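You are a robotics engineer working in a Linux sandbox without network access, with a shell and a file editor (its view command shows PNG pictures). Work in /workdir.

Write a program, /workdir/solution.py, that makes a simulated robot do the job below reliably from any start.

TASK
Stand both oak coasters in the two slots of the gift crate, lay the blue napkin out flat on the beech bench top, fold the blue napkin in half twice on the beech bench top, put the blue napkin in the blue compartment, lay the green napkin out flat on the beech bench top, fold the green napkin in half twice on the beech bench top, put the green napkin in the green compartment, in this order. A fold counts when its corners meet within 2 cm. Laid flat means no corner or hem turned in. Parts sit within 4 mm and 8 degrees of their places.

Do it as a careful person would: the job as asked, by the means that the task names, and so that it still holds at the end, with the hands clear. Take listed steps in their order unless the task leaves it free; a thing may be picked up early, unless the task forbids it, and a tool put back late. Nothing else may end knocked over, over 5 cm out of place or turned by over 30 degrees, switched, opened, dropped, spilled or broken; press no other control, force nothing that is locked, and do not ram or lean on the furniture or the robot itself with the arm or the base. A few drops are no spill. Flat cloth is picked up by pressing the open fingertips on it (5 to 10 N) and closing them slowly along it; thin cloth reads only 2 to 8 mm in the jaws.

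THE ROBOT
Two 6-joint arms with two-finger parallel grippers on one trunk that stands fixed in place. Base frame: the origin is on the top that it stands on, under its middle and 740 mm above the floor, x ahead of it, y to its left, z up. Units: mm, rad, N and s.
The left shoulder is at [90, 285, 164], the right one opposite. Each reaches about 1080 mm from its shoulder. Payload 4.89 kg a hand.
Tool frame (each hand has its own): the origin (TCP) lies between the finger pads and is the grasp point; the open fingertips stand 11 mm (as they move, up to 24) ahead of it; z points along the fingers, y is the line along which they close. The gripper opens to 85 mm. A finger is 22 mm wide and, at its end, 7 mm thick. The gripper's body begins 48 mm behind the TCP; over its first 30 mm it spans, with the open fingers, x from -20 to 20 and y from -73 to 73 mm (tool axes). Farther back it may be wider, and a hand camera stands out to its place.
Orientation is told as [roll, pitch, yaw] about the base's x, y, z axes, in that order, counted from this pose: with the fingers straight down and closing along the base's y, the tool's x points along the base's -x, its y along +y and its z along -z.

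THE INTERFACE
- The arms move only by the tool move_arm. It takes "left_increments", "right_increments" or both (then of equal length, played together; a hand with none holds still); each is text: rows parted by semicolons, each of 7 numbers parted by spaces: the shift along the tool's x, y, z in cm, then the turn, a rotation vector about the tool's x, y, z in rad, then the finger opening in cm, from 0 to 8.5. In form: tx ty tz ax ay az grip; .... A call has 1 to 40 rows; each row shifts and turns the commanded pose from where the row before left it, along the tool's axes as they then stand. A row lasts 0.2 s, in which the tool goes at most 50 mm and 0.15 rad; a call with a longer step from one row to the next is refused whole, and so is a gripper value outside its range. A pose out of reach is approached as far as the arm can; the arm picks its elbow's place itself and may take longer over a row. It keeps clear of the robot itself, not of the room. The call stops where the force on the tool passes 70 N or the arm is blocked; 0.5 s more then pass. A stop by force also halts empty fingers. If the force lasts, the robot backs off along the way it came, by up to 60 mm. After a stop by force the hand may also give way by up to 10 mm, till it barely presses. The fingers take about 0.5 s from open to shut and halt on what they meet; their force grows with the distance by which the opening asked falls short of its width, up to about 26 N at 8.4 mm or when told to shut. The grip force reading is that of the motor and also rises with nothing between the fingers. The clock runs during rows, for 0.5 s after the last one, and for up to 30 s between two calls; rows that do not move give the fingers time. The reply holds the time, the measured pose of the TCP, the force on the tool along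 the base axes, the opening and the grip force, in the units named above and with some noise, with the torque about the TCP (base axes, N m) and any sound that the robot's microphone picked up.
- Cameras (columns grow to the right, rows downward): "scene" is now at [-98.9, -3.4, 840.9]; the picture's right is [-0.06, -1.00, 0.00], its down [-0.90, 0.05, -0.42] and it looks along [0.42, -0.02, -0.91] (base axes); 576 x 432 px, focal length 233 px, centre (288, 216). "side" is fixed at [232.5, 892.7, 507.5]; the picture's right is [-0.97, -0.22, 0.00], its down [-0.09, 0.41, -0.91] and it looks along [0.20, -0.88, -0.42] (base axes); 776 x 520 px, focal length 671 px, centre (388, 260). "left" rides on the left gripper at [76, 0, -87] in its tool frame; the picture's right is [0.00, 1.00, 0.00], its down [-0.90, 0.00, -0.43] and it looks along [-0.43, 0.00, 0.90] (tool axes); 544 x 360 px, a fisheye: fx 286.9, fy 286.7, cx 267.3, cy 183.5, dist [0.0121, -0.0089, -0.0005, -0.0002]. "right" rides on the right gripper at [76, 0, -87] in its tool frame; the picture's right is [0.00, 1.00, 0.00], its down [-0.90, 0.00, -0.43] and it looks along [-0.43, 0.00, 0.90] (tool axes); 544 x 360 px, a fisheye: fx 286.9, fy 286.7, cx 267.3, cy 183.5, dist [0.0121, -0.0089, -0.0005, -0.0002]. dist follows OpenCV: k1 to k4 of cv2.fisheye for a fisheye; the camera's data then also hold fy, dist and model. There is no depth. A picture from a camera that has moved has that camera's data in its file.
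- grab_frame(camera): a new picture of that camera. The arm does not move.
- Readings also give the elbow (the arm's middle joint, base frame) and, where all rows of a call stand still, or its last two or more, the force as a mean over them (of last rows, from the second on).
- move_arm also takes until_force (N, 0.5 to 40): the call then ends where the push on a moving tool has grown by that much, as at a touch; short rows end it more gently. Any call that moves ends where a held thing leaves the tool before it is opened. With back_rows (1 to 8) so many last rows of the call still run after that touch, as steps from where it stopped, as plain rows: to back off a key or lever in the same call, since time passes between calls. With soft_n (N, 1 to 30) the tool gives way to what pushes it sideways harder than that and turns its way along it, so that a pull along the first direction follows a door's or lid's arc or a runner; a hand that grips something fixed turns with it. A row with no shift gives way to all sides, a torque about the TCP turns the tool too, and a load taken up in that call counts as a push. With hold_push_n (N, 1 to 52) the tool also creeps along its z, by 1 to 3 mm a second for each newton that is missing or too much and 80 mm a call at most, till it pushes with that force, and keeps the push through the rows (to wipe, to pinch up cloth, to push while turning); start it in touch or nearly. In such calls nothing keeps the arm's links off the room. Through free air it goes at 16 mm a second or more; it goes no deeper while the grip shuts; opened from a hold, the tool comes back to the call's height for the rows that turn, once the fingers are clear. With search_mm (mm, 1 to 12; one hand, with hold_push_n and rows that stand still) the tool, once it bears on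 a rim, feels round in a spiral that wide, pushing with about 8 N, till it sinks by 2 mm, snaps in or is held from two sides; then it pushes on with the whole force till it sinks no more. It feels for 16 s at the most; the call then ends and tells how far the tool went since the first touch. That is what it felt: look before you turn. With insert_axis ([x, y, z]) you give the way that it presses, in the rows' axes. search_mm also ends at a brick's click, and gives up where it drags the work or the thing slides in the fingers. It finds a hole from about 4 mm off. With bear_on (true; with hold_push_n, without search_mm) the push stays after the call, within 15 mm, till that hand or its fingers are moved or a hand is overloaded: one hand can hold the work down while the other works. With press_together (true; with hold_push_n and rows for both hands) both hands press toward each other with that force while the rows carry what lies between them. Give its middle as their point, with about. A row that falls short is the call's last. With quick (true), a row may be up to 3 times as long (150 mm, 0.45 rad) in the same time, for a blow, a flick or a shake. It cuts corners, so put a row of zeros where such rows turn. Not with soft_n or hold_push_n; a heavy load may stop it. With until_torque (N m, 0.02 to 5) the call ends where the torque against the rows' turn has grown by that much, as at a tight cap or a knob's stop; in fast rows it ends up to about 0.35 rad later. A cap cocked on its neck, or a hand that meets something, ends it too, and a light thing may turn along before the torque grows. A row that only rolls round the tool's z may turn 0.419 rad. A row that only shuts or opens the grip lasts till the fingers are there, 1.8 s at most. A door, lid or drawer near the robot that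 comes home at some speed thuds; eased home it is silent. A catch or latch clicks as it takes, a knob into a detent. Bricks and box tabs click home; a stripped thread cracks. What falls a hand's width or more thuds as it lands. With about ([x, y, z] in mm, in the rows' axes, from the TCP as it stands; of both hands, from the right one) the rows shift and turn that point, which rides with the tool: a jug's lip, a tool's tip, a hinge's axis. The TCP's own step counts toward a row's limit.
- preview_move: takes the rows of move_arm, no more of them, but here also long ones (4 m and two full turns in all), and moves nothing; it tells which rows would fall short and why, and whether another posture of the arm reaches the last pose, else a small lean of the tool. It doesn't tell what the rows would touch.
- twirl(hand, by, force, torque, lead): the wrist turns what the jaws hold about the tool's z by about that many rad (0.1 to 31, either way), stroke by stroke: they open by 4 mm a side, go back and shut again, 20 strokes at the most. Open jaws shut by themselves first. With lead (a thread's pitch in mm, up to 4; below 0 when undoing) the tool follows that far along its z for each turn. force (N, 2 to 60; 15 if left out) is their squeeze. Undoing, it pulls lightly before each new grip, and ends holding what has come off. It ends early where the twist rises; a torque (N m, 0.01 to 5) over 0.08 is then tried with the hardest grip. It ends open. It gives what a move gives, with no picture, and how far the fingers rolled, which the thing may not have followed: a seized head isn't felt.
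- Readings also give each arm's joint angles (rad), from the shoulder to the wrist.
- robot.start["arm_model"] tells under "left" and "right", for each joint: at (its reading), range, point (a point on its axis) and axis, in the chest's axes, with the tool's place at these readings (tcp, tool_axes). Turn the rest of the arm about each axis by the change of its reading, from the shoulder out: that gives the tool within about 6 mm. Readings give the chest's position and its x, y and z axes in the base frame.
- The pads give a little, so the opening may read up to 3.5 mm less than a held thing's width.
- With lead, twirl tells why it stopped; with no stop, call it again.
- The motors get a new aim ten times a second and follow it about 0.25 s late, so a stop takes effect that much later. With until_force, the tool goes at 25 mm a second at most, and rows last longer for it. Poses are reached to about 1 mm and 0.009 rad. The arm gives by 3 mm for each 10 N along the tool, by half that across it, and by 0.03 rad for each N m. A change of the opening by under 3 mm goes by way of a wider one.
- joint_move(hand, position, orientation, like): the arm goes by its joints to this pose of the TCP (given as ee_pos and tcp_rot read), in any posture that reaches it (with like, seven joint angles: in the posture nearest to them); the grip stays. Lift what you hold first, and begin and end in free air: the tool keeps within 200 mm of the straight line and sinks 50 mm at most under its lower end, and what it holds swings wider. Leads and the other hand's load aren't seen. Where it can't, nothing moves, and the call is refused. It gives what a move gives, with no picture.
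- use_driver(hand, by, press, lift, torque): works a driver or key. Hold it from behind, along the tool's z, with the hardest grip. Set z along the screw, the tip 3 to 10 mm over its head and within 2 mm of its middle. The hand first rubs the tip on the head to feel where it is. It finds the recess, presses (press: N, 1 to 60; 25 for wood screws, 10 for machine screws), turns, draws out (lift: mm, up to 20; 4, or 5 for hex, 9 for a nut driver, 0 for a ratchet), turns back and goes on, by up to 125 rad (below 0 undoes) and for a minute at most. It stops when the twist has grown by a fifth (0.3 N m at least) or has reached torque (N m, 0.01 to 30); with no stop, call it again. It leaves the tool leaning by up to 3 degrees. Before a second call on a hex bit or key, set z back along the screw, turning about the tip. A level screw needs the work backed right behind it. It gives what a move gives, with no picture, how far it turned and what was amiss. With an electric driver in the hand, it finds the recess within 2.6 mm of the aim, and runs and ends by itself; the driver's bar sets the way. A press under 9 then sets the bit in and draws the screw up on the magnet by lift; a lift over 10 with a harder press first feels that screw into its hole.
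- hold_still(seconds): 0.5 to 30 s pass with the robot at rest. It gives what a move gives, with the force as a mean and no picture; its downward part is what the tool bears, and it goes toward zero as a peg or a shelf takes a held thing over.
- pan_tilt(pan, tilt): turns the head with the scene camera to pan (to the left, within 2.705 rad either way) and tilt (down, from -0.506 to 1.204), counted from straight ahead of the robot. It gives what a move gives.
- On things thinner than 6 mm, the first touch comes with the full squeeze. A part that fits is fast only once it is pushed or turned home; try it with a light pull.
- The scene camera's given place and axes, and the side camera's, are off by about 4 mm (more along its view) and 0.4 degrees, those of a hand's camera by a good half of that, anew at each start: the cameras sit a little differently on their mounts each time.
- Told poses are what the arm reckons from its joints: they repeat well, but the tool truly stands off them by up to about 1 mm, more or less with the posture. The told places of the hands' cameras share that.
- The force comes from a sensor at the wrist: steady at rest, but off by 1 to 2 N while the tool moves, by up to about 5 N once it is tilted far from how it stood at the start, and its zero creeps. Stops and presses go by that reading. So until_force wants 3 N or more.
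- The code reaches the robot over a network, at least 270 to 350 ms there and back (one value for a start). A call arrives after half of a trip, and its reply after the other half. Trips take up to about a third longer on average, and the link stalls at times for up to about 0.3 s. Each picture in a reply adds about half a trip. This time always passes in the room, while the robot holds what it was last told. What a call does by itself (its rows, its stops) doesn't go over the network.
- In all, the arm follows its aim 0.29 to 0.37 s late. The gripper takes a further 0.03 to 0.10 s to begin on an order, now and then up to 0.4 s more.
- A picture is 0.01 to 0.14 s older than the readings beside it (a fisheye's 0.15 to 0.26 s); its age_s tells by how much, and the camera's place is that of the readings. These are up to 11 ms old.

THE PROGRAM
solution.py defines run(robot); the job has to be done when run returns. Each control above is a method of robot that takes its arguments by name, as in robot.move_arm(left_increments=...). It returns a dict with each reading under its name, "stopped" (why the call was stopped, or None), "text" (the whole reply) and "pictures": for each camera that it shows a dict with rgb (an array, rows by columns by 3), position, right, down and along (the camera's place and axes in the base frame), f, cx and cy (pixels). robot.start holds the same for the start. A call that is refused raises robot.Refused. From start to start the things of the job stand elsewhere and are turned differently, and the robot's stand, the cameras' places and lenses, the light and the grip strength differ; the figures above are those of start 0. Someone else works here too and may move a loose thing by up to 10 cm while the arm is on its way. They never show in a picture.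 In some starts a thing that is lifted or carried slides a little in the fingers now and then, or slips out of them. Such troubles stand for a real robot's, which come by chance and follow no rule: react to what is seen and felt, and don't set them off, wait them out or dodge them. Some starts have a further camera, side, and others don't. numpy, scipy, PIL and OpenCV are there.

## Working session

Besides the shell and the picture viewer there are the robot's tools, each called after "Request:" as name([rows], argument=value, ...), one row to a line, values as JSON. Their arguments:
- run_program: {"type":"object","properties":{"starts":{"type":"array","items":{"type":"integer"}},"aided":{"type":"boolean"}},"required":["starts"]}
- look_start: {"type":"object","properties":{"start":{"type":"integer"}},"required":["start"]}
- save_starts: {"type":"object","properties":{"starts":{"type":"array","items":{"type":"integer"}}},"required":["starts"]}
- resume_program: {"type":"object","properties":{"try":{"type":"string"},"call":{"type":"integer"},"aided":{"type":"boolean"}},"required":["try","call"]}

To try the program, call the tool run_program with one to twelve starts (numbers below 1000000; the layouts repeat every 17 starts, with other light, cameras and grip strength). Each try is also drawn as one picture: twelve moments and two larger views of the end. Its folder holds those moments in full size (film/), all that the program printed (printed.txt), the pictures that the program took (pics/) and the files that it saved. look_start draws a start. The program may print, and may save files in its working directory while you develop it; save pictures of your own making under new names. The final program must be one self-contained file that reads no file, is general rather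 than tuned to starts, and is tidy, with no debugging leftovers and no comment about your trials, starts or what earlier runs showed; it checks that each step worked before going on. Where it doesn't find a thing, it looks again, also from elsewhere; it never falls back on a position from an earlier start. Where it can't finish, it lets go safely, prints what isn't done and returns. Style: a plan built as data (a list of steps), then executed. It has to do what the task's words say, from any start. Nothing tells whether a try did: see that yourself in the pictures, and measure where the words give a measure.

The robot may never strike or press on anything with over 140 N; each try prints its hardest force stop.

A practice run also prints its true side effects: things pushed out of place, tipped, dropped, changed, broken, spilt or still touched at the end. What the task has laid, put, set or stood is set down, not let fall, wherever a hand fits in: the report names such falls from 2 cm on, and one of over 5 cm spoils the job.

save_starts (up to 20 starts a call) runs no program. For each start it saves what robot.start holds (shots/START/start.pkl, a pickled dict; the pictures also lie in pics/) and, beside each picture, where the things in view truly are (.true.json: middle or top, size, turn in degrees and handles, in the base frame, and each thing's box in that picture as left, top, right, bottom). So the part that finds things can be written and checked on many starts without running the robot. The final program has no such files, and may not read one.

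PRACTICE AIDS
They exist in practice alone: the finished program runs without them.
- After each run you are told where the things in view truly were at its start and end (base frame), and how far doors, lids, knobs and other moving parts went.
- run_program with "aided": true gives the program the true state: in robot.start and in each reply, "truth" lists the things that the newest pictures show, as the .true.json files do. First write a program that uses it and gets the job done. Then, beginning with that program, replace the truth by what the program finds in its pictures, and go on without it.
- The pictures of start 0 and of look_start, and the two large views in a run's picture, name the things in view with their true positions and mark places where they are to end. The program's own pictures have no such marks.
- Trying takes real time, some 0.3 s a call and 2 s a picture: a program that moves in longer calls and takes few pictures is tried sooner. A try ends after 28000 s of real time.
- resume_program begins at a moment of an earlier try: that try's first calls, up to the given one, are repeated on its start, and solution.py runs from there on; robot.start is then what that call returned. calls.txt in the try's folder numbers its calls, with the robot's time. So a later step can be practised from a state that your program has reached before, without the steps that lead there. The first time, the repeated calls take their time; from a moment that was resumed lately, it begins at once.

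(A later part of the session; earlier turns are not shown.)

Request:
run_program(starts=[56,57,58,59,60,61,62,63,64,65,66,67], aided=true)

```text
start 56: the program ran to its end; ended at 743 s after 263 calls; force stops 0; side effects: none; picture: runs/040_start56/film.png
truly, at the start (base frame, mm): oak coaster middle [466.0, 464.0, 53.0], turned -16.0 degrees; oak coaster middle [481.0, 518.0, 53.0], turned -16.0 degrees; blue napkin middle [455.0, -229.0, 21.0], its own corners [[453.0, -252.0, 1.0], [528.0, -247.0, 2.0], [520.0, -214.0, 9.0], [360.0, -195.0, 1.0]], 23% lying open; beech bench top top [325.0, 25.0, 0.0], turned -90.0 degrees; blue compartment top [475.0, -83.0, 6.0], turned 0.0 degrees; green napkin middle [491.0, 287.0, 16.0], its own corners [[479.0, 252.0, 1.0], [568.0, 334.0, 1.0], [537.0, 300.0, 23.0], [394.0, 321.0, 1.0]], 29% lying open; green compartment top [475.0, 133.0, 6.0], turned 0.0 degrees; plywood gift crate middle [475.0, 25.0, 18.0], turned 0.0 degrees; door lever middle [772.0, 761.0, 281.0], turned to -0.0 degrees (shut 0.0, open 40.0); door middle [772.0, 1050.0, 259.0], turned to 0.0 degrees (shut 0.0, open 100.0); coaster holder middle [473.0, 491.0, 12.0], turned -16.0 degrees; light switch rocker middle [736.0, 350.0, 403.0], turned to 7.0 degrees (shut -7.0, open 7.0)
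truly, at the end (base frame, mm): oak coaster middle [466.0, 464.0, 53.0], turned -16.0 degrees; oak coaster middle [481.0, 518.0, 53.0], turned -16.0 degrees; blue napkin middle [90.0, -147.0, 19.0], its own corners [[164.0, -163.0, 9.0], [103.0, -106.0, 33.0], [139.0, -224.0, 1.0], [93.0, -70.0, 1.0]], 22% lying open; beech bench top top [325.0, 25.0, 0.0], turned -90.0 degrees; blue compartment top [476.0, -83.0, 6.0], turned 0.0 degrees; green napkin middle [263.0, -18.0, 10.0], its own corners [[186.0, -22.0, 1.0], [187.0, -8.0, 1.0], [186.0, -71.0, 4.0], [202.0, -76.0, 6.0]], 25% lying open; green compartment top [475.0, 133.0, 6.0], turned 0.0 degrees; plywood gift crate middle [476.0, 25.0, 18.0], turned 0.0 degrees; red t-shirt middle [270.0, -401.0, 34.0], its own corners (two of the hem, then the upper outer ends) [[357.0, -436.0, 2.0], [258.0, -309.0, 2.0], [233.0, -384.0, 1.0], [309.0, -487.0, 1.0]], the middle of its top edge [200.0, -447.0, 10.0], 21% lying open; folded teal t-shirt middle [522.0, -466.0, 30.0], turned -90.0 degrees; folded teal t-shirt middle [525.0, -464.0, 10.0], turned -91.0 degrees
truly, parts that move: door lever turns from 0 (shut) to 40 (open) degrees: -0 at the start, -0 to -0 on the way, -0 at the end; door turns from 0 (shut) to 100 (open) degrees: 0 at the start, 0 to 0 on the way, 0 at the end; light switch rocker turns from -7 (shut) to 7 (open) degrees: 7 at the start, 7 to 7 on the way, 7 at the end

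start 57: the program ran to its end; ended at 778 s after 274 calls; force stops 0; side effects: none; picture: runs/040_start57/film.png
truly, at the start (base frame, mm): oak coaster middle [492.0, 460.0, 53.0], turned 24.0 degrees; oak coaster middle [469.0, 512.0, 53.0], turned 24.0 degrees; blue napkin middle [455.0, -279.0, 21.0], its own corners [[453.0, -302.0, 1.0], [528.0, -297.0, 2.0], [520.0, -264.0, 9.0], [360.0, -245.0, 1.0]], 23% lying open; beech bench top top [325.0, -25.0, 0.0], turned -90.0 degrees; blue compartment top [475.0, -133.0, 6.0], turned 0.0 degrees; green napkin middle [494.0, 255.0, 18.0], its own corners [[499.0, 240.0, 1.0], [571.0, 270.0, 2.0], [562.0, 234.0, 27.0], [448.0, 218.0, 8.0]], 18% lying open; green compartment top [475.0, 83.0, 6.0], turned 0.0 degrees; light switch rocker middle [736.0, 300.0, 403.0], turned to 7.0 degrees (shut -7.0, open 7.0); plywood gift crate middle [475.0, -25.0, 18.0], turned 0.0 degrees; coaster holder middle [481.0, 486.0, 12.0], turned 24.0 degrees; yellow t-shirt middle [271.0, 400.0, 33.0], its own corners (two of the hem, then the upper outer ends) [[306.0, 487.0, 2.0], [179.0, 386.0, 2.0], [253.0, 363.0, 1.0], [357.0, 439.0, 1.0]], the middle of its top edge [317.0, 329.0, 10.0], 21% lying open
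truly, at the end (base frame, mm): oak coaster middle [492.0, 460.0, 53.0], turned 24.0 degrees; oak coaster middle [469.0, 512.0, 53.0], turned 24.0 degrees; blue napkin middle [462.0, -104.0, 14.0], its own corners [[400.0, -164.0, 8.0], [405.0, -167.0, 11.0], [392.0, -140.0, 18.0], [392.0, -147.0, 20.0]], 23% lying open; beech bench top top [325.0, -25.0, 0.0], turned -90.0 degrees; blue compartment top [475.0, -133.0, 6.0], turned 0.0 degrees; green napkin middle [157.0, -12.0, 5.0], its own corners [[134.0, 159.0, 10.0], [188.0, -67.0, 13.0], [169.0, -182.0, 1.0], [287.0, 12.0, 1.0]], 62% lying open; green compartment top [475.0, 83.0, 6.0], turned 0.0 degrees; red t-shirt middle [270.0, -451.0, 34.0], its own corners (two of the hem, then the upper outer ends) [[357.0, -486.0, 2.0], [258.0, -359.0, 2.0], [233.0, -434.0, 1.0], [309.0, -537.0, 1.0]], the middle of its top edge [200.0, -497.0, 10.0], 21% lying open; plywood gift crate middle [475.0, -25.0, 18.0], turned 0.0 degrees; folded teal t-shirt middle [522.0, -516.0, 30.0], turned -90.0 degrees; folded teal t-shirt middle [525.0, -514.0, 10.0], turned -91.0 degrees
truly, parts that move: light switch rocker turns from -7 (shut) to 7 (open) degrees: 7 at the start, 7 to 7 on the way, 7 at the end

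start 58: the program ran to its end; ended at 969 s after 319 calls; force stops 0; side effects: none; picture: runs/040_start58/film.png
truly, at the start (base frame, mm): oak coaster middle [607.0, 344.0, 53.0], turned -2.0 degrees; oak coaster middle [609.0, 400.0, 53.0], turned -2.0 degrees; blue napkin middle [455.0, -279.0, 21.0], its own corners [[453.0, -302.0, 1.0], [528.0, -297.0, 2.0], [520.0, -264.0, 9.0], [360.0, -245.0, 1.0]], 23% lying open; beech bench top top [325.0, -25.0, 0.0], turned -90.0 degrees; blue compartment top [475.0, -133.0, 6.0], turned 0.0 degrees; green napkin middle [478.0, 249.0, 13.0], its own corners [[502.0, 227.0, 1.0], [565.0, 269.0, 11.0], [560.0, 286.0, 4.0], [340.0, 278.0, 1.0]], 39% lying open; green compartment top [475.0, 83.0, 6.0], turned 0.0 degrees; light switch rocker middle [736.0, 300.0, 403.0], turned to 7.0 degrees (shut -7.0, open 7.0); coaster holder middle [608.0, 372.0, 12.0], turned -2.0 degrees; plywood gift crate middle [475.0, -25.0, 18.0], turned 0.0 degrees; folded teal t-shirt middle [522.0, -516.0, 30.0], turned -90.0 degrees; folded teal t-shirt middle [525.0, -514.0, 10.0], turned -91.0 degrees; door lever middle [772.0, 711.0, 281.0], turned to -0.0 degrees (shut 0.0, open 40.0); red t-shirt middle [270.0, -451.0, 34.0], its own corners (two of the hem, then the upper outer ends) [[357.0, -486.0, 2.0], [258.0, -359.0, 2.0], [233.0, -434.0, 1.0], [309.0, -537.0, 1.0]], the middle of its top edge [200.0, -497.0, 10.0], 21% lying open
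truly, at the end (base frame, mm): oak coaster middle [607.0, 344.0, 53.0], turned -2.0 degrees; oak coaster middle [609.0, 400.0, 53.0], turned -2.0 degrees; blue napkin middle [468.0, -124.0, 19.0], its own corners [[443.0, -180.0, 7.0], [405.0, -161.0, 37.0], [393.0, -180.0, 48.0], [469.0, -135.0, 7.0]], 23% lying open; beech bench top top [325.0, -25.0, 0.0], turned -90.0 degrees; blue compartment top [489.0, -135.0, 6.0], turned 0.0 degrees; green napkin middle [494.0, 73.0, 12.0], its own corners [[427.0, 114.0, 8.0], [429.0, 129.0, 8.0], [440.0, 144.0, 7.0], [468.0, 96.0, 7.0]], 27% lying open; green compartment top [487.0, 82.0, 6.0], turned 0.0 degrees; plywood gift crate middle [488.0, -26.0, 18.0], turned 0.0 degrees; red t-shirt middle [270.0, -451.0, 34.0], its own corners (two of the hem, then the upper outer ends) [[357.0, -486.0, 2.0], [258.0, -359.0, 2.0], [233.0, -434.0, 1.0], [309.0, -537.0, 1.0]], the middle of its top edge [200.0, -497.0, 10.0], 21% lying open; folded teal t-shirt middle [522.0, -516.0, 30.0], turned -90.0 degrees; folded teal t-shirt middle [525.0, -514.0, 10.0], turned -91.0 degrees
truly, parts that move: light switch rocker turns from -7 (shut) to 7 (open) degrees: 7 at the start, 7 to 7 on the way, 7 at the end; door lever turns from 0 (shut) to 40 (open) degrees: -0 at the start, -0 to -0 on the way, -0 at the end

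start 59: the program ran to its end; ended at 629 s after 225 calls; force stops 0; side effects: none; picture: runs/040_start59/film.png
truly, at the start (base frame, mm): oak coaster middle [510.0, 307.0, 53.0], turned 0.0 degrees; oak coaster middle [510.0, 363.0, 53.0], turned 0.0 degrees; blue napkin middle [455.0, -378.0, 21.0], its own corners [[453.0, -402.0, 1.0], [529.0, -397.0, 2.0], [520.0, -364.0, 9.0], [360.0, -345.0, 1.0]], 23% lying open; beech bench top top [325.0, -125.0, 0.0], turned -90.0 degrees; blue compartment top [475.0, -233.0, 6.0], turned 0.0 degrees; green napkin middle [479.0, 170.0, 22.0], its own corners [[479.0, 156.0, 2.0], [544.0, 190.0, 21.0], [539.0, 153.0, 41.0], [401.0, 160.0, 3.0]], 17% lying open; green compartment top [475.0, -17.0, 6.0], turned 0.0 degrees; light switch rocker middle [735.0, 200.0, 403.0], turned to 7.0 degrees (shut -7.0, open 7.0); plywood gift crate middle [475.0, -125.0, 18.0], turned 0.0 degrees; coaster holder middle [510.0, 335.0, 12.0], turned 0.0 degrees; red t-shirt middle [270.0, -551.0, 34.0], its own corners (two of the hem, then the upper outer ends) [[357.0, -586.0, 2.0], [258.0, -459.0, 2.0], [233.0, -534.0, 1.0], [309.0, -637.0, 1.0]], the middle of its top edge [200.0, -597.0, 10.0], 21% lying open; folded teal t-shirt middle [522.0, -616.0, 30.0], turned -89.0 degrees; yellow t-shirt middle [270.0, 300.0, 33.0], its own corners (two of the hem, then the upper outer ends) [[306.0, 387.0, 2.0], [179.0, 286.0, 2.0], [253.0, 263.0, 1.0], [357.0, 339.0, 1.0]], the middle of its top edge [317.0, 230.0, 10.0], 21% lying open
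truly, at the end (base frame, mm): oak coaster middle [510.0, 307.0, 53.0], turned 0.0 degrees; oak coaster middle [510.0, 363.0, 53.0], turned 0.0 degrees; blue napkin middle [237.0, 33.0, 26.0], its own corners [[153.0, 90.0, 9.0], [211.0, 78.0, 0.0], [181.0, 9.0, 13.0], [183.0, 2.0, 17.0]], 18% lying open; beech bench top top [325.0, -125.0, 0.0], turned -90.0 degrees; blue compartment top [475.0, -233.0, 6.0], turned 0.0 degrees; green napkin middle [206.0, 7.0, 10.0], its own corners [[135.0, 0.0, 8.0], [156.0, -23.0, 5.0], [160.0, -20.0, 3.0], [149.0, -15.0, 2.0]], 17% lying open; green compartment top [476.0, -17.0, 6.0], turned 0.0 degrees; plywood gift crate middle [476.0, -125.0, 18.0], turned 0.0 degrees; red t-shirt middle [270.0, -551.0, 34.0], its own corners (two of the hem, then the upper outer ends) [[357.0, -586.0, 2.0], [258.0, -459.0, 2.0], [233.0, -534.0, 1.0], [309.0, -637.0, 1.0]], the middle of its top edge [200.0, -597.0, 10.0], 21% lying open; folded teal t-shirt middle [522.0, -616.0, 30.0], turned -89.0 degrees; folded teal t-shirt middle [525.0, -614.0, 10.0], turned -91.0 degrees
truly, parts that move: light switch rocker turns from -7 (shut) to 7 (open) degrees: 7 at the start, 7 to 7 on the way, 7 at the end

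start 60: the program ran to its end; ended at 724 s after 250 calls; force stops 0; side effects: none; picture: runs/040_start60/film.png
truly, at the start (base frame, mm): oak coaster middle [468.0, 382.0, 53.0], turned -5.0 degrees; oak coaster middle [473.0, 438.0, 53.0], turned -5.0 degrees; blue napkin middle [455.0, -279.0, 21.0], its own corners [[453.0, -302.0, 1.0], [528.0, -297.0, 2.0], [520.0, -264.0, 9.0], [360.0, -245.0, 1.0]], 23% lying open; beech bench top top [325.0, -25.0, 0.0], turned -90.0 degrees; blue compartment top [475.0, -133.0, 6.0], turned 0.0 degrees; green napkin middle [489.0, 275.0, 16.0], its own corners [[471.0, 253.0, 10.0], [571.0, 287.0, 3.0], [556.0, 305.0, 6.0], [357.0, 273.0, 2.0]], 31% lying open; green compartment top [475.0, 83.0, 6.0], turned 0.0 degrees; plywood gift crate middle [475.0, -25.0, 18.0], turned 0.0 degrees; folded teal t-shirt middle [522.0, -516.0, 30.0], turned -90.0 degrees; folded teal t-shirt middle [525.0, -514.0, 10.0], turned -91.0 degrees; red t-shirt middle [270.0, -451.0, 34.0], its own corners (two of the hem, then the upper outer ends) [[357.0, -486.0, 2.0], [258.0, -359.0, 2.0], [233.0, -434.0, 1.0], [309.0, -537.0, 1.0]], the middle of its top edge [200.0, -497.0, 10.0], 21% lying open
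truly, at the end (base frame, mm): oak coaster middle [468.0, 382.0, 53.0], turned -5.0 degrees; oak coaster middle [473.0, 438.0, 53.0], turned -5.0 degrees; blue napkin middle [274.0, -27.0, 4.0], its own corners [[180.0, 4.0, 1.0], [218.0, -46.0, 1.0], [201.0, -59.0, 1.0], [194.0, -8.0, 4.0]], 31% lying open; beech bench top top [325.0, -25.0, 0.0], turned -90.0 degrees; blue compartment top [475.0, -133.0, 6.0], turned 0.0 degrees; green napkin middle [223.0, 46.0, 5.0], its own corners [[99.0, 131.0, 1.0], [320.0, 154.0, 1.0], [349.0, -77.0, 5.0], [128.0, -45.0, 21.0]], 88% lying open; green compartment top [475.0, 83.0, 6.0], turned 0.0 degrees; red t-shirt middle [270.0, -451.0, 34.0], its own corners (two of the hem, then the upper outer ends) [[357.0, -486.0, 2.0], [258.0, -359.0, 2.0], [233.0, -434.0, 1.0], [309.0, -537.0, 1.0]], the middle of its top edge [200.0, -497.0, 10.0], 21% lying open; plywood gift crate middle [475.0, -25.0, 18.0], turned 0.0 degrees; folded teal t-shirt middle [522.0, -516.0, 30.0], turned -90.0 degrees; folded teal t-shirt middle [525.0, -514.0, 10.0], turned -91.0 degrees
truly, parts that move: light switch rocker turns from -7 (shut) to 7 (open) degrees: 7 at the start, 7 to 7 on the way, 7 at the end

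start 61: the program ran to its end; ended at 824 s after 283 calls; force stops 0; side effects: none; picture: runs/040_start61/film.png
truly, at the start (base frame, mm): oak coaster middle [592.0, 317.0, 53.0], turned -8.0 degrees; oak coaster middle [600.0, 372.0, 53.0], turned -8.0 degrees; blue napkin middle [455.0, -379.0, 21.0], its own corners [[453.0, -402.0, 1.0], [528.0, -397.0, 2.0], [520.0, -364.0, 9.0], [360.0, -345.0, 1.0]], 23% lying open; beech bench top top [325.0, -125.0, 0.0], turned -90.0 degrees; blue compartment top [475.0, -233.0, 6.0], turned 0.0 degrees; green napkin middle [494.0, 185.0, 22.0], its own corners [[496.0, 163.0, 4.0], [580.0, 159.0, 1.0], [552.0, 153.0, 52.0], [403.0, 256.0, 1.0]], 22% lying open; green compartment top [475.0, -17.0, 6.0], turned 0.0 degrees; light switch rocker middle [736.0, 200.0, 403.0], turned to 7.0 degrees (shut -7.0, open 7.0); folded teal t-shirt middle [522.0, -616.0, 30.0], turned -90.0 degrees; plywood gift crate middle [475.0, -125.0, 18.0], turned 0.0 degrees; folded teal t-shirt middle [525.0, -614.0, 10.0], turned -91.0 degrees; coaster holder middle [596.0, 344.0, 12.0], turned -8.0 degrees
truly, at the end (base frame, mm): oak coaster middle [592.0, 317.0, 53.0], turned -8.0 degrees; oak coaster middle [600.0, 372.0, 53.0], turned -8.0 degrees; blue napkin middle [325.0, -110.0, 10.0], its own corners [[287.0, -90.0, 12.0], [273.0, -107.0, 15.0], [347.0, -47.0, 1.0], [374.0, -77.0, 18.0]], 25% lying open; beech bench top top [325.0, -125.0, 0.0], turned -90.0 degrees; blue compartment top [475.0, -233.0, 6.0], turned 0.0 degrees; green napkin middle [244.0, 8.0, 3.0], its own corners [[156.0, 9.0, 15.0], [163.0, 16.0, 12.0], [163.0, 21.0, 2.0], [174.0, 12.0, 8.0]], 27% lying open; green compartment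 top [476.0, -17.0, 6.0], turned 0.0 degrees; plywood gift crate middle [476.0, -125.0, 18.0], turned 0.0 degrees; red t-shirt middle [270.0, -551.0, 34.0], its own corners (two of the hem, then the upper outer ends) [[357.0, -586.0, 2.0], [258.0, -459.0, 2.0], [233.0, -534.0, 1.0], [309.0, -637.0, 1.0]], the middle of its top edge [200.0, -597.0, 10.0], 21% lying open; folded teal t-shirt middle [522.0, -616.0, 30.0], turned -90.0 degrees; folded teal t-shirt middle [525.0, -614.0, 10.0], turned -91.0 degrees
truly, parts that move: light switch rocker turns from -7 (shut) to 7 (open) degrees: 7 at the start, 7 to 7 on the way, 7 at the end

start 62: the program ran to its end; ended at 739 s after 263 calls; force stops 0; side effects: none; picture: runs/040_start62/film.png
truly, at the start (base frame, mm): oak coaster middle [536.0, 483.0, 53.0], turned -30.0 degrees; oak coaster middle [564.0, 531.0, 53.0], turned -30.0 degrees; blue napkin middle [455.0, -229.0, 21.0], its own corners [[453.0, -252.0, 1.0], [528.0, -247.0, 2.0], [520.0, -214.0, 9.0], [360.0, -195.0, 1.0]], 23% lying open; beech bench top top [325.0, 25.0, 0.0], turned -90.0 degrees; blue compartment top [475.0, -83.0, 6.0], turned 0.0 degrees; green napkin middle [494.0, 305.0, 18.0], its own corners [[484.0, 291.0, 1.0], [560.0, 274.0, 1.0], [576.0, 318.0, 4.0], [365.0, 326.0, 1.0]], 29% lying open; green compartment top [475.0, 133.0, 6.0], turned 0.0 degrees; light switch rocker middle [736.0, 350.0, 403.0], turned to 7.0 degrees (shut -7.0, open 7.0); plywood gift crate middle [475.0, 25.0, 18.0], turned 0.0 degrees; coaster holder middle [550.0, 507.0, 12.0], turned -30.0 degrees; yellow t-shirt middle [271.0, 450.0, 33.0], its own corners (two of the hem, then the upper outer ends) [[306.0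, 537.0, 2.0], [179.0, 436.0, 2.0], [253.0, 413.0, 1.0], [357.0, 489.0, 1.0]], the middle of its top edge [317.0, 379.0, 10.0], 21% lying open; folded teal t-shirt middle [522.0, -466.0, 30.0], turned -90.0 degrees; folded teal t-shirt middle [525.0, -464.0, 10.0], turned -91.0 degrees
truly, at the end (base frame, mm): oak coaster middle [536.0, 483.0, 53.0], turned -30.0 degrees; oak coaster middle [564.0, 531.0, 53.0], turned -30.0 degrees; blue napkin middle [493.0, -235.0, 19.0], its own corners [[525.0, -326.0, 2.0], [415.0, -255.0, 3.0], [412.0, -230.0, 1.0], [554.0, -259.0, 1.0]], 32% lying open; beech bench top top [325.0, 25.0, 0.0], turned -90.0 degrees; blue compartment top [475.0, -83.0, 6.0], turned 0.0 degrees; green napkin middle [253.0, -2.0, 7.0], its own corners [[170.0, 31.0, 1.0], [182.0, 8.0, 1.0], [172.0, -17.0, 2.0], [197.0, 18.0, 3.0]], 28% lying open; green compartment top [475.0, 133.0, 6.0], turned 0.0 degrees; plywood gift crate middle [475.0, 25.0, 18.0], turned 0.0 degrees; red t-shirt middle [270.0, -401.0, 34.0], its own corners (two of the hem, then the upper outer ends) [[357.0, -436.0, 2.0], [258.0, -309.0, 2.0], [233.0, -384.0, 1.0], [309.0, -487.0, 1.0]], the middle of its top edge [200.0, -447.0, 10.0], 21% lying open; folded teal t-shirt middle [522.0, -466.0, 30.0], turned -90.0 degrees; folded teal t-shirt middle [525.0, -464.0, 10.0], turned -91.0 degrees
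truly, parts that move: light switch rocker turns from -7 (shut) to 7 (open) degrees: 7 at the start, 7 to 7 on the way, 7 at the end

start 63: the program ran to its end; ended at 1023 s after 351 calls; force stops 0; side effects: none; picture: runs/040_start63/film.png
truly, at the start (base frame, mm): oak coaster middle [457.0, 336.0, 53.0], turned 4.0 degrees; oak coaster middle [453.0, 391.0, 53.0], turned 4.0 degrees; blue napkin middle [455.0, -379.0, 21.0], its own corners [[453.0, -402.0, 1.0], [528.0, -397.0, 2.0], [520.0, -364.0, 9.0], [360.0, -345.0, 1.0]], 23% lying open; beech bench top top [325.0, -125.0, 0.0], turned -90.0 degrees; blue compartment top [475.0, -233.0, 6.0], turned 0.0 degrees; green napkin middle [457.0, 177.0, 19.0], its own corners [[486.0, 165.0, 1.0], [541.0, 153.0, 20.0], [522.0, 159.0, 40.0], [357.0, 215.0, 1.0]], 20% lying open; green compartment top [475.0, -17.0, 6.0], turned 0.0 degrees; light switch rocker middle [736.0, 200.0, 403.0], turned to 7.0 degrees (shut -7.0, open 7.0); plywood gift crate middle [475.0, -125.0, 18.0], turned 0.0 degrees; coaster holder middle [455.0, 364.0, 12.0], turned 4.0 degrees; folded teal t-shirt middle [522.0, -616.0, 30.0], turned -90.0 degrees; folded teal t-shirt middle [525.0, -614.0, 10.0], turned -91.0 degrees; red t-shirt middle [270.0, -551.0, 34.0], its own corners (two of the hem, then the upper outer ends) [[357.0, -586.0, 2.0], [258.0, -459.0, 2.0], [233.0, -534.0, 1.0], [309.0, -637.0, 1.0]], the middle of its top edge [200.0, -597.0, 10.0], 21% lying open; yellow t-shirt middle [271.0, 300.0, 33.0], its own corners (two of the hem, then the upper outer ends) [[306.0, 387.0, 2.0], [179.0, 286.0, 2.0], [253.0, 263.0, 1.0], [357.0, 339.0, 1.0]], the middle of its top edge [317.0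, 229.0, 10.0], 21% lying open; door lever middle [772.0, 611.0, 281.0], turned to -0.0 degrees (shut 0.0, open 40.0)
truly, at the end (base frame, mm): oak coaster middle [457.0, 336.0, 53.0], turned 4.0 degrees; oak coaster middle [453.0, 391.0, 53.0], turned 4.0 degrees; blue napkin middle [278.0, 23.0, 5.0], its own corners [[236.0, 53.0, 11.0], [304.0, 48.0, 10.0], [212.0, 56.0, 1.0], [212.0, 57.0, 4.0]], 27% lying open; beech bench top top [325.0, -125.0, 0.0], turned -90.0 degrees; blue compartment top [475.0, -233.0, 6.0], turned 0.0 degrees; green napkin middle [284.0, -12.0, 13.0], its own corners [[194.0, 24.0, 9.0], [211.0, -6.0, 8.0], [215.0, -49.0, 2.0], [236.0, -35.0, 1.0]], 28% lying open; green compartment top [476.0, -17.0, 6.0], turned 0.0 degrees; plywood gift crate middle [475.0, -125.0, 18.0], turned 0.0 degrees; red t-shirt middle [270.0, -551.0, 34.0], its own corners (two of the hem, then the upper outer ends) [[357.0, -586.0, 2.0], [258.0, -459.0, 2.0], [233.0, -534.0, 1.0], [309.0, -637.0, 1.0]], the middle of its top edge [200.0, -597.0, 10.0], 21% lying open; folded teal t-shirt middle [522.0, -616.0, 30.0], turned -90.0 degrees; folded teal t-shirt middle [525.0, -614.0, 10.0], turned -91.0 degrees
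truly, parts that move: light switch rocker turns from -7 (shut) to 7 (open) degrees: 7 at the start, 7 to 7 on the way, 7 at the end; door lever turns from 0 (shut) to 40 (open) degrees: -0 at the start, -0 to -0 on the way, -0 at the end

start 64: the program ran to its end; ended at 765 s after 265 calls; force stops 0; side effects: none; picture: runs/040_start64/film.png
truly, at the start (base frame, mm): oak coaster middle [596.0, 324.0, 53.0], turned 32.0 degrees; oak coaster middle [567.0, 371.0, 53.0], turned 32.0 degrees; blue napkin middle [455.0, -378.0, 21.0], its own corners [[453.0, -402.0, 1.0], [529.0, -397.0, 2.0], [520.0, -364.0, 9.0], [360.0, -345.0, 1.0]], 23% lying open; beech bench top top [325.0, -125.0, 0.0], turned -90.0 degrees; blue compartment top [475.0, -233.0, 6.0], turned 0.0 degrees; green napkin middle [484.0, 157.0, 19.0], its own corners [[474.0, 151.0, 1.0], [578.0, 165.0, 2.0], [533.0, 169.0, 29.0], [357.0, 148.0, 1.0]], 24% lying open; green compartment top [475.0, -17.0, 6.0], turned 0.0 degrees; light switch rocker middle [735.0, 200.0, 403.0], turned to 7.0 degrees (shut -7.0, open 7.0); coaster holder middle [582.0, 347.0, 12.0], turned 32.0 degrees; plywood gift crate middle [475.0, -125.0, 18.0], turned 0.0 degrees; door lever middle [772.0, 612.0, 281.0], turned to -0.0 degrees (shut 0.0, open 40.0); folded teal t-shirt middle [522.0, -616.0, 30.0], turned -89.0 degrees; folded teal t-shirt middle [525.0, -614.0, 10.0], turned -91.0 degrees
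truly, at the end (base frame, mm): oak coaster middle [596.0, 324.0, 53.0], turned 32.0 degrees; oak coaster middle [567.0, 371.0, 53.0], turned 32.0 degrees; blue napkin middle [474.0, -229.0, 14.0], its own corners [[453.0, -317.0, 24.0], [397.0, -273.0, 9.0], [417.0, -297.0, 7.0], [474.0, -290.0, 14.0]], 28% lying open; beech bench top top [325.0, -125.0, 0.0], turned -90.0 degrees; blue compartment top [475.0, -233.0, 6.0], turned 0.0 degrees; green napkin middle [219.0, -45.0, 2.0], its own corners [[343.0, 81.0, 5.0], [335.0, -174.0, 2.0], [97.0, -128.0, 1.0], [117.0, 46.0, 11.0]], 88% lying open; green compartment top [475.0, -17.0, 6.0], turned 0.0 degrees; plywood gift crate middle [475.0, -125.0, 18.0], turned 0.0 degrees; red t-shirt middle [270.0, -551.0, 34.0], its own corners (two of the hem, then the upper outer ends) [[357.0, -586.0, 2.0], [258.0, -459.0, 2.0], [233.0, -534.0, 1.0], [309.0, -637.0, 1.0]], the middle of its top edge [200.0, -597.0, 10.0], 21% lying open; yellow t-shirt middle [271.0, 300.0, 33.0], its own corners (two of the hem, then the upper outer ends) [[306.0, 387.0, 2.0], [179.0, 286.0, 2.0], [253.0, 263.0, 1.0], [357.0, 339.0, 1.0]], the middle of its top edge [317.0, 230.0, 10.0], 21% lying open
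truly, parts that move: light switch rocker turns from -7 (shut) to 7 (open) degrees: 7 at the start, 7 to 7 on the way, 7 at the end; door lever turns from 0 (shut) to 40 (open) degrees: -0 at the start, -0 to -0 on the way, -0 at the end

start 65: the program ran to its end; ended at 744 s after 270 calls; force stops 0; side effects: none; picture: runs/040_start65/film.png
truly, at the start (base frame, mm): oak coaster middle [501.0, 441.0, 53.0], turned -13.0 degrees; oak coaster middle [514.0, 496.0, 53.0], turned -13.0 degrees; blue napkin middle [455.0, -279.0, 21.0], its own corners [[453.0, -302.0, 1.0], [528.0, -297.0, 2.0], [520.0, -264.0, 9.0], [360.0, -245.0, 1.0]], 23% lying open; beech bench top top [325.0, -25.0, 0.0], turned -90.0 degrees; blue compartment top [475.0, -133.0, 6.0], turned 0.0 degrees; green napkin middle [502.0, 255.0, 17.0], its own corners [[501.0, 241.0, 1.0], [591.0, 247.0, 1.0], [552.0, 258.0, 30.0], [377.0, 274.0, 1.0]], 21% lying open; green compartment top [475.0, 83.0, 6.0], turned 0.0 degrees; yellow t-shirt middle [271.0, 400.0, 33.0], its own corners (two of the hem, then the upper outer ends) [[306.0, 487.0, 2.0], [179.0, 386.0, 2.0], [253.0, 363.0, 1.0], [357.0, 439.0, 1.0]], the middle of its top edge [317.0, 330.0, 10.0], 21% lying open; plywood gift crate middle [475.0, -25.0, 18.0], turned 0.0 degrees; coaster holder middle [508.0, 469.0, 12.0], turned -13.0 degrees
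truly, at the end (base frame, mm): oak coaster middle [501.0, 441.0, 53.0], turned -13.0 degrees; oak coaster middle [514.0, 496.0, 53.0], turned -13.0 degrees; blue napkin middle [471.0, -142.0, 14.0], its own corners [[443.0, -207.0, 7.0], [434.0, -217.0, 19.0], [415.0, -206.0, 7.0], [416.0, -201.0, 11.0]], 24% lying open; beech bench top top [325.0, -25.0, 0.0], turned -90.0 degrees; blue compartment top [475.0, -133.0, 6.0], turned 0.0 degrees; green napkin middle [478.0, 102.0, 17.0], its own corners [[432.0, 153.0, 7.0], [408.0, 164.0, 7.0], [432.0, 165.0, 49.0], [450.0, 129.0, 9.0]], 26% lying open; green compartment top [475.0, 83.0, 6.0], turned 0.0 degrees; plywood gift crate middle [475.0, -25.0, 18.0], turned 0.0 degrees; red t-shirt middle [270.0, -451.0, 34.0], its own corners (two of the hem, then the upper outer ends) [[357.0, -486.0, 2.0], [258.0, -359.0, 2.0], [233.0, -434.0, 1.0], [309.0, -537.0, 1.0]], the middle of its top edge [200.0, -497.0, 10.0], 21% lying open; folded teal t-shirt middle [522.0, -516.0, 30.0], turned -90.0 degrees; folded teal t-shirt middle [525.0, -514.0, 10.0], turned -91.0 degrees
truly, parts that move: light switch rocker turns from -7 (shut) to 7 (open) degrees: 7 at the start, 7 to 7 on the way, 7 at the end

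start 66: the program ran to its end; ended at 921 s after 339 calls; force stops 0; side effects: none; picture: runs/040_start66/film.png
truly, at the start (base frame, mm): oak coaster middle [435.0, 515.0, 53.0], turned 6.0 degrees; oak coaster middle [429.0, 571.0, 53.0], turned 6.0 degrees; blue napkin middle [455.0, -229.0, 21.0], its own corners [[453.0, -252.0, 1.0], [528.0, -247.0, 2.0], [520.0, -214.0, 9.0], [360.0, -195.0, 1.0]], 23% lying open; beech bench top top [325.0, 25.0, 0.0], turned -90.0 degrees; blue compartment top [475.0, -83.0, 6.0], turned 0.0 degrees; green napkin middle [485.0, 292.0, 19.0], its own corners [[486.0, 286.0, 1.0], [585.0, 287.0, 3.0], [528.0, 288.0, 51.0], [377.0, 304.0, 1.0]], 20% lying open; green compartment top [475.0, 133.0, 6.0], turned 0.0 degrees; light switch rocker middle [736.0, 350.0, 403.0], turned to 7.0 degrees (shut -7.0, open 7.0); plywood gift crate middle [475.0, 25.0, 18.0], turned 0.0 degrees; yellow t-shirt middle [271.0, 450.0, 33.0], its own corners (two of the hem, then the upper outer ends) [[306.0, 537.0, 2.0], [179.0, 436.0, 2.0], [253.0, 413.0, 1.0], [357.0, 489.0, 1.0]], the middle of its top edge [317.0, 379.0, 10.0], 21% lying open; coaster holder middle [432.0, 543.0, 12.0], turned 6.0 degrees
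truly, at the end (base frame, mm): oak coaster middle [435.0, 515.0, 53.0], turned 6.0 degrees; oak coaster middle [429.0, 571.0, 53.0], turned 6.0 degrees; blue napkin middle [296.0, -231.0, 8.0], its own corners [[305.0, -91.0, 4.0], [241.0, -243.0, 6.0], [349.0, -372.0, 1.0], [408.0, -184.0, 1.0]], 59% lying open; beech bench top top [325.0, 25.0, 0.0], turned -90.0 degrees; blue compartment top [476.0, -83.0, 6.0], turned 0.0 degrees; green napkin middle [476.0, 130.0, 12.0], its own corners [[426.0, 186.0, 28.0], [414.0, 159.0, 18.0], [421.0, 171.0, 20.0], [421.0, 192.0, 23.0]], 28% lying open; green compartment top [475.0, 133.0, 6.0], turned 0.0 degrees; plywood gift crate middle [476.0, 25.0, 18.0], turned 0.0 degrees; red t-shirt middle [270.0, -400.0, 33.0], its own corners (two of the hem, then the upper outer ends) [[357.0, -436.0, 2.0], [258.0, -310.0, 2.0], [233.0, -384.0, 1.0], [309.0, -487.0, 1.0]], the middle of its top edge [200.0, -447.0, 11.0], 21% lying open; folded teal t-shirt middle [522.0, -466.0, 30.0], turned -90.0 degrees; folded teal t-shirt middle [525.0, -464.0, 10.0], turned -91.0 degrees
truly, parts that move: light switch rocker turns from -7 (shut) to 7 (open) degrees: 7 at the start, 7 to 7 on the way, 7 at the end

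start 67: the program ran to its end; ended at 808 s after 290 calls; force stops 0; side effects: none; picture: runs/040_start67/film.png
truly, at the start (base frame, mm): oak coaster middle [509.0, 346.0, 53.0], turned -32.0 degrees; oak coaster middle [539.0, 394.0, 53.0], turned -32.0 degrees; blue napkin middle [455.0, -378.0, 21.0], its own corners [[453.0, -402.0, 1.0], [529.0, -397.0, 2.0], [520.0, -364.0, 9.0], [360.0, -345.0, 1.0]], 23% lying open; beech bench top top [325.0, -125.0, 0.0], turned -90.0 degrees; blue compartment top [475.0, -233.0, 6.0], turned 0.0 degrees; green napkin middle [505.0, 160.0, 17.0], its own corners [[509.0, 146.0, 4.0], [587.0, 144.0, 1.0], [554.0, 157.0, 63.0], [383.0, 181.0, 1.0]], 25% lying open; green compartment top [475.0, -17.0, 6.0], turned 0.0 degrees; light switch rocker middle [735.0, 200.0, 403.0], turned to 7.0 degrees (shut -7.0, open 7.0); folded teal t-shirt middle [522.0, -616.0, 30.0], turned -89.0 degrees; folded teal t-shirt middle [525.0, -614.0, 10.0], turned -91.0 degrees; plywood gift crate middle [475.0, -125.0, 18.0], turned 0.0 degrees; coaster holder middle [524.0, 370.0, 12.0], turned -32.0 degrees; yellow t-shirt middle [270.0, 300.0, 33.0], its own corners (two of the hem, then the upper outer ends) [[306.0, 387.0, 2.0], [179.0, 286.0, 2.0], [253.0, 263.0, 1.0], [357.0, 339.0, 1.0]], the middle of its top edge [317.0, 230.0, 10.0], 21% lying open; red t-shirt middle [270.0, -551.0, 34.0], its own corners (two of the hem, then the upper outer ends) [[357.0, -586.0, 2.0], [258.0, -459.0, 2.0], [233.0, -534.0, 1.0], [309.0, -637.0, 1.0]], the middle of its top edge [200.0, -597.0, 10.0], 21% lying open
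truly, at the end (base frame, mm): oak coaster middle [509.0, 346.0, 53.0], turned -32.0 degrees; oak coaster middle [539.0, 394.0, 53.0], turned -32.0 degrees; blue napkin middle [473.0, -230.0, 16.0], its own corners [[418.0, -275.0, 8.0], [426.0, -281.0, 7.0], [420.0, -301.0, 11.0], [412.0, -283.0, 15.0]], 25% lying open; beech bench top top [325.0, -125.0, 0.0], turned -90.0 degrees; blue compartment top [476.0, -233.0, 6.0], turned 0.0 degrees; green napkin middle [249.0, 5.0, 3.0], its own corners [[163.0, -5.0, 6.0], [167.0, 6.0, 13.0], [172.0, 32.0, 1.0], [173.0, 8.0, 10.0]], 28% lying open; green compartment top [477.0, -17.0, 6.0], turned 0.0 degrees; plywood gift crate middle [476.0, -125.0, 18.0], turned 0.0 degrees; red t-shirt middle [270.0, -551.0, 34.0], its own corners (two of the hem, then the upper outer ends) [[357.0, -586.0, 2.0], [258.0, -459.0, 2.0], [233.0, -534.0, 1.0], [309.0, -637.0, 1.0]], the middle of its top edge [200.0, -597.0, 10.0], 21% lying open; folded teal t-shirt middle [522.0, -616.0, 30.0], turned -89.0 degrees; folded teal t-shirt middle [525.0, -614.0, 10.0], turned -91.0 degrees
truly, parts that move: light switch rocker turns from -7 (shut) to 7 (open) degrees: 7 at the start, 7 to 7 on the way, 7 at the end
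```

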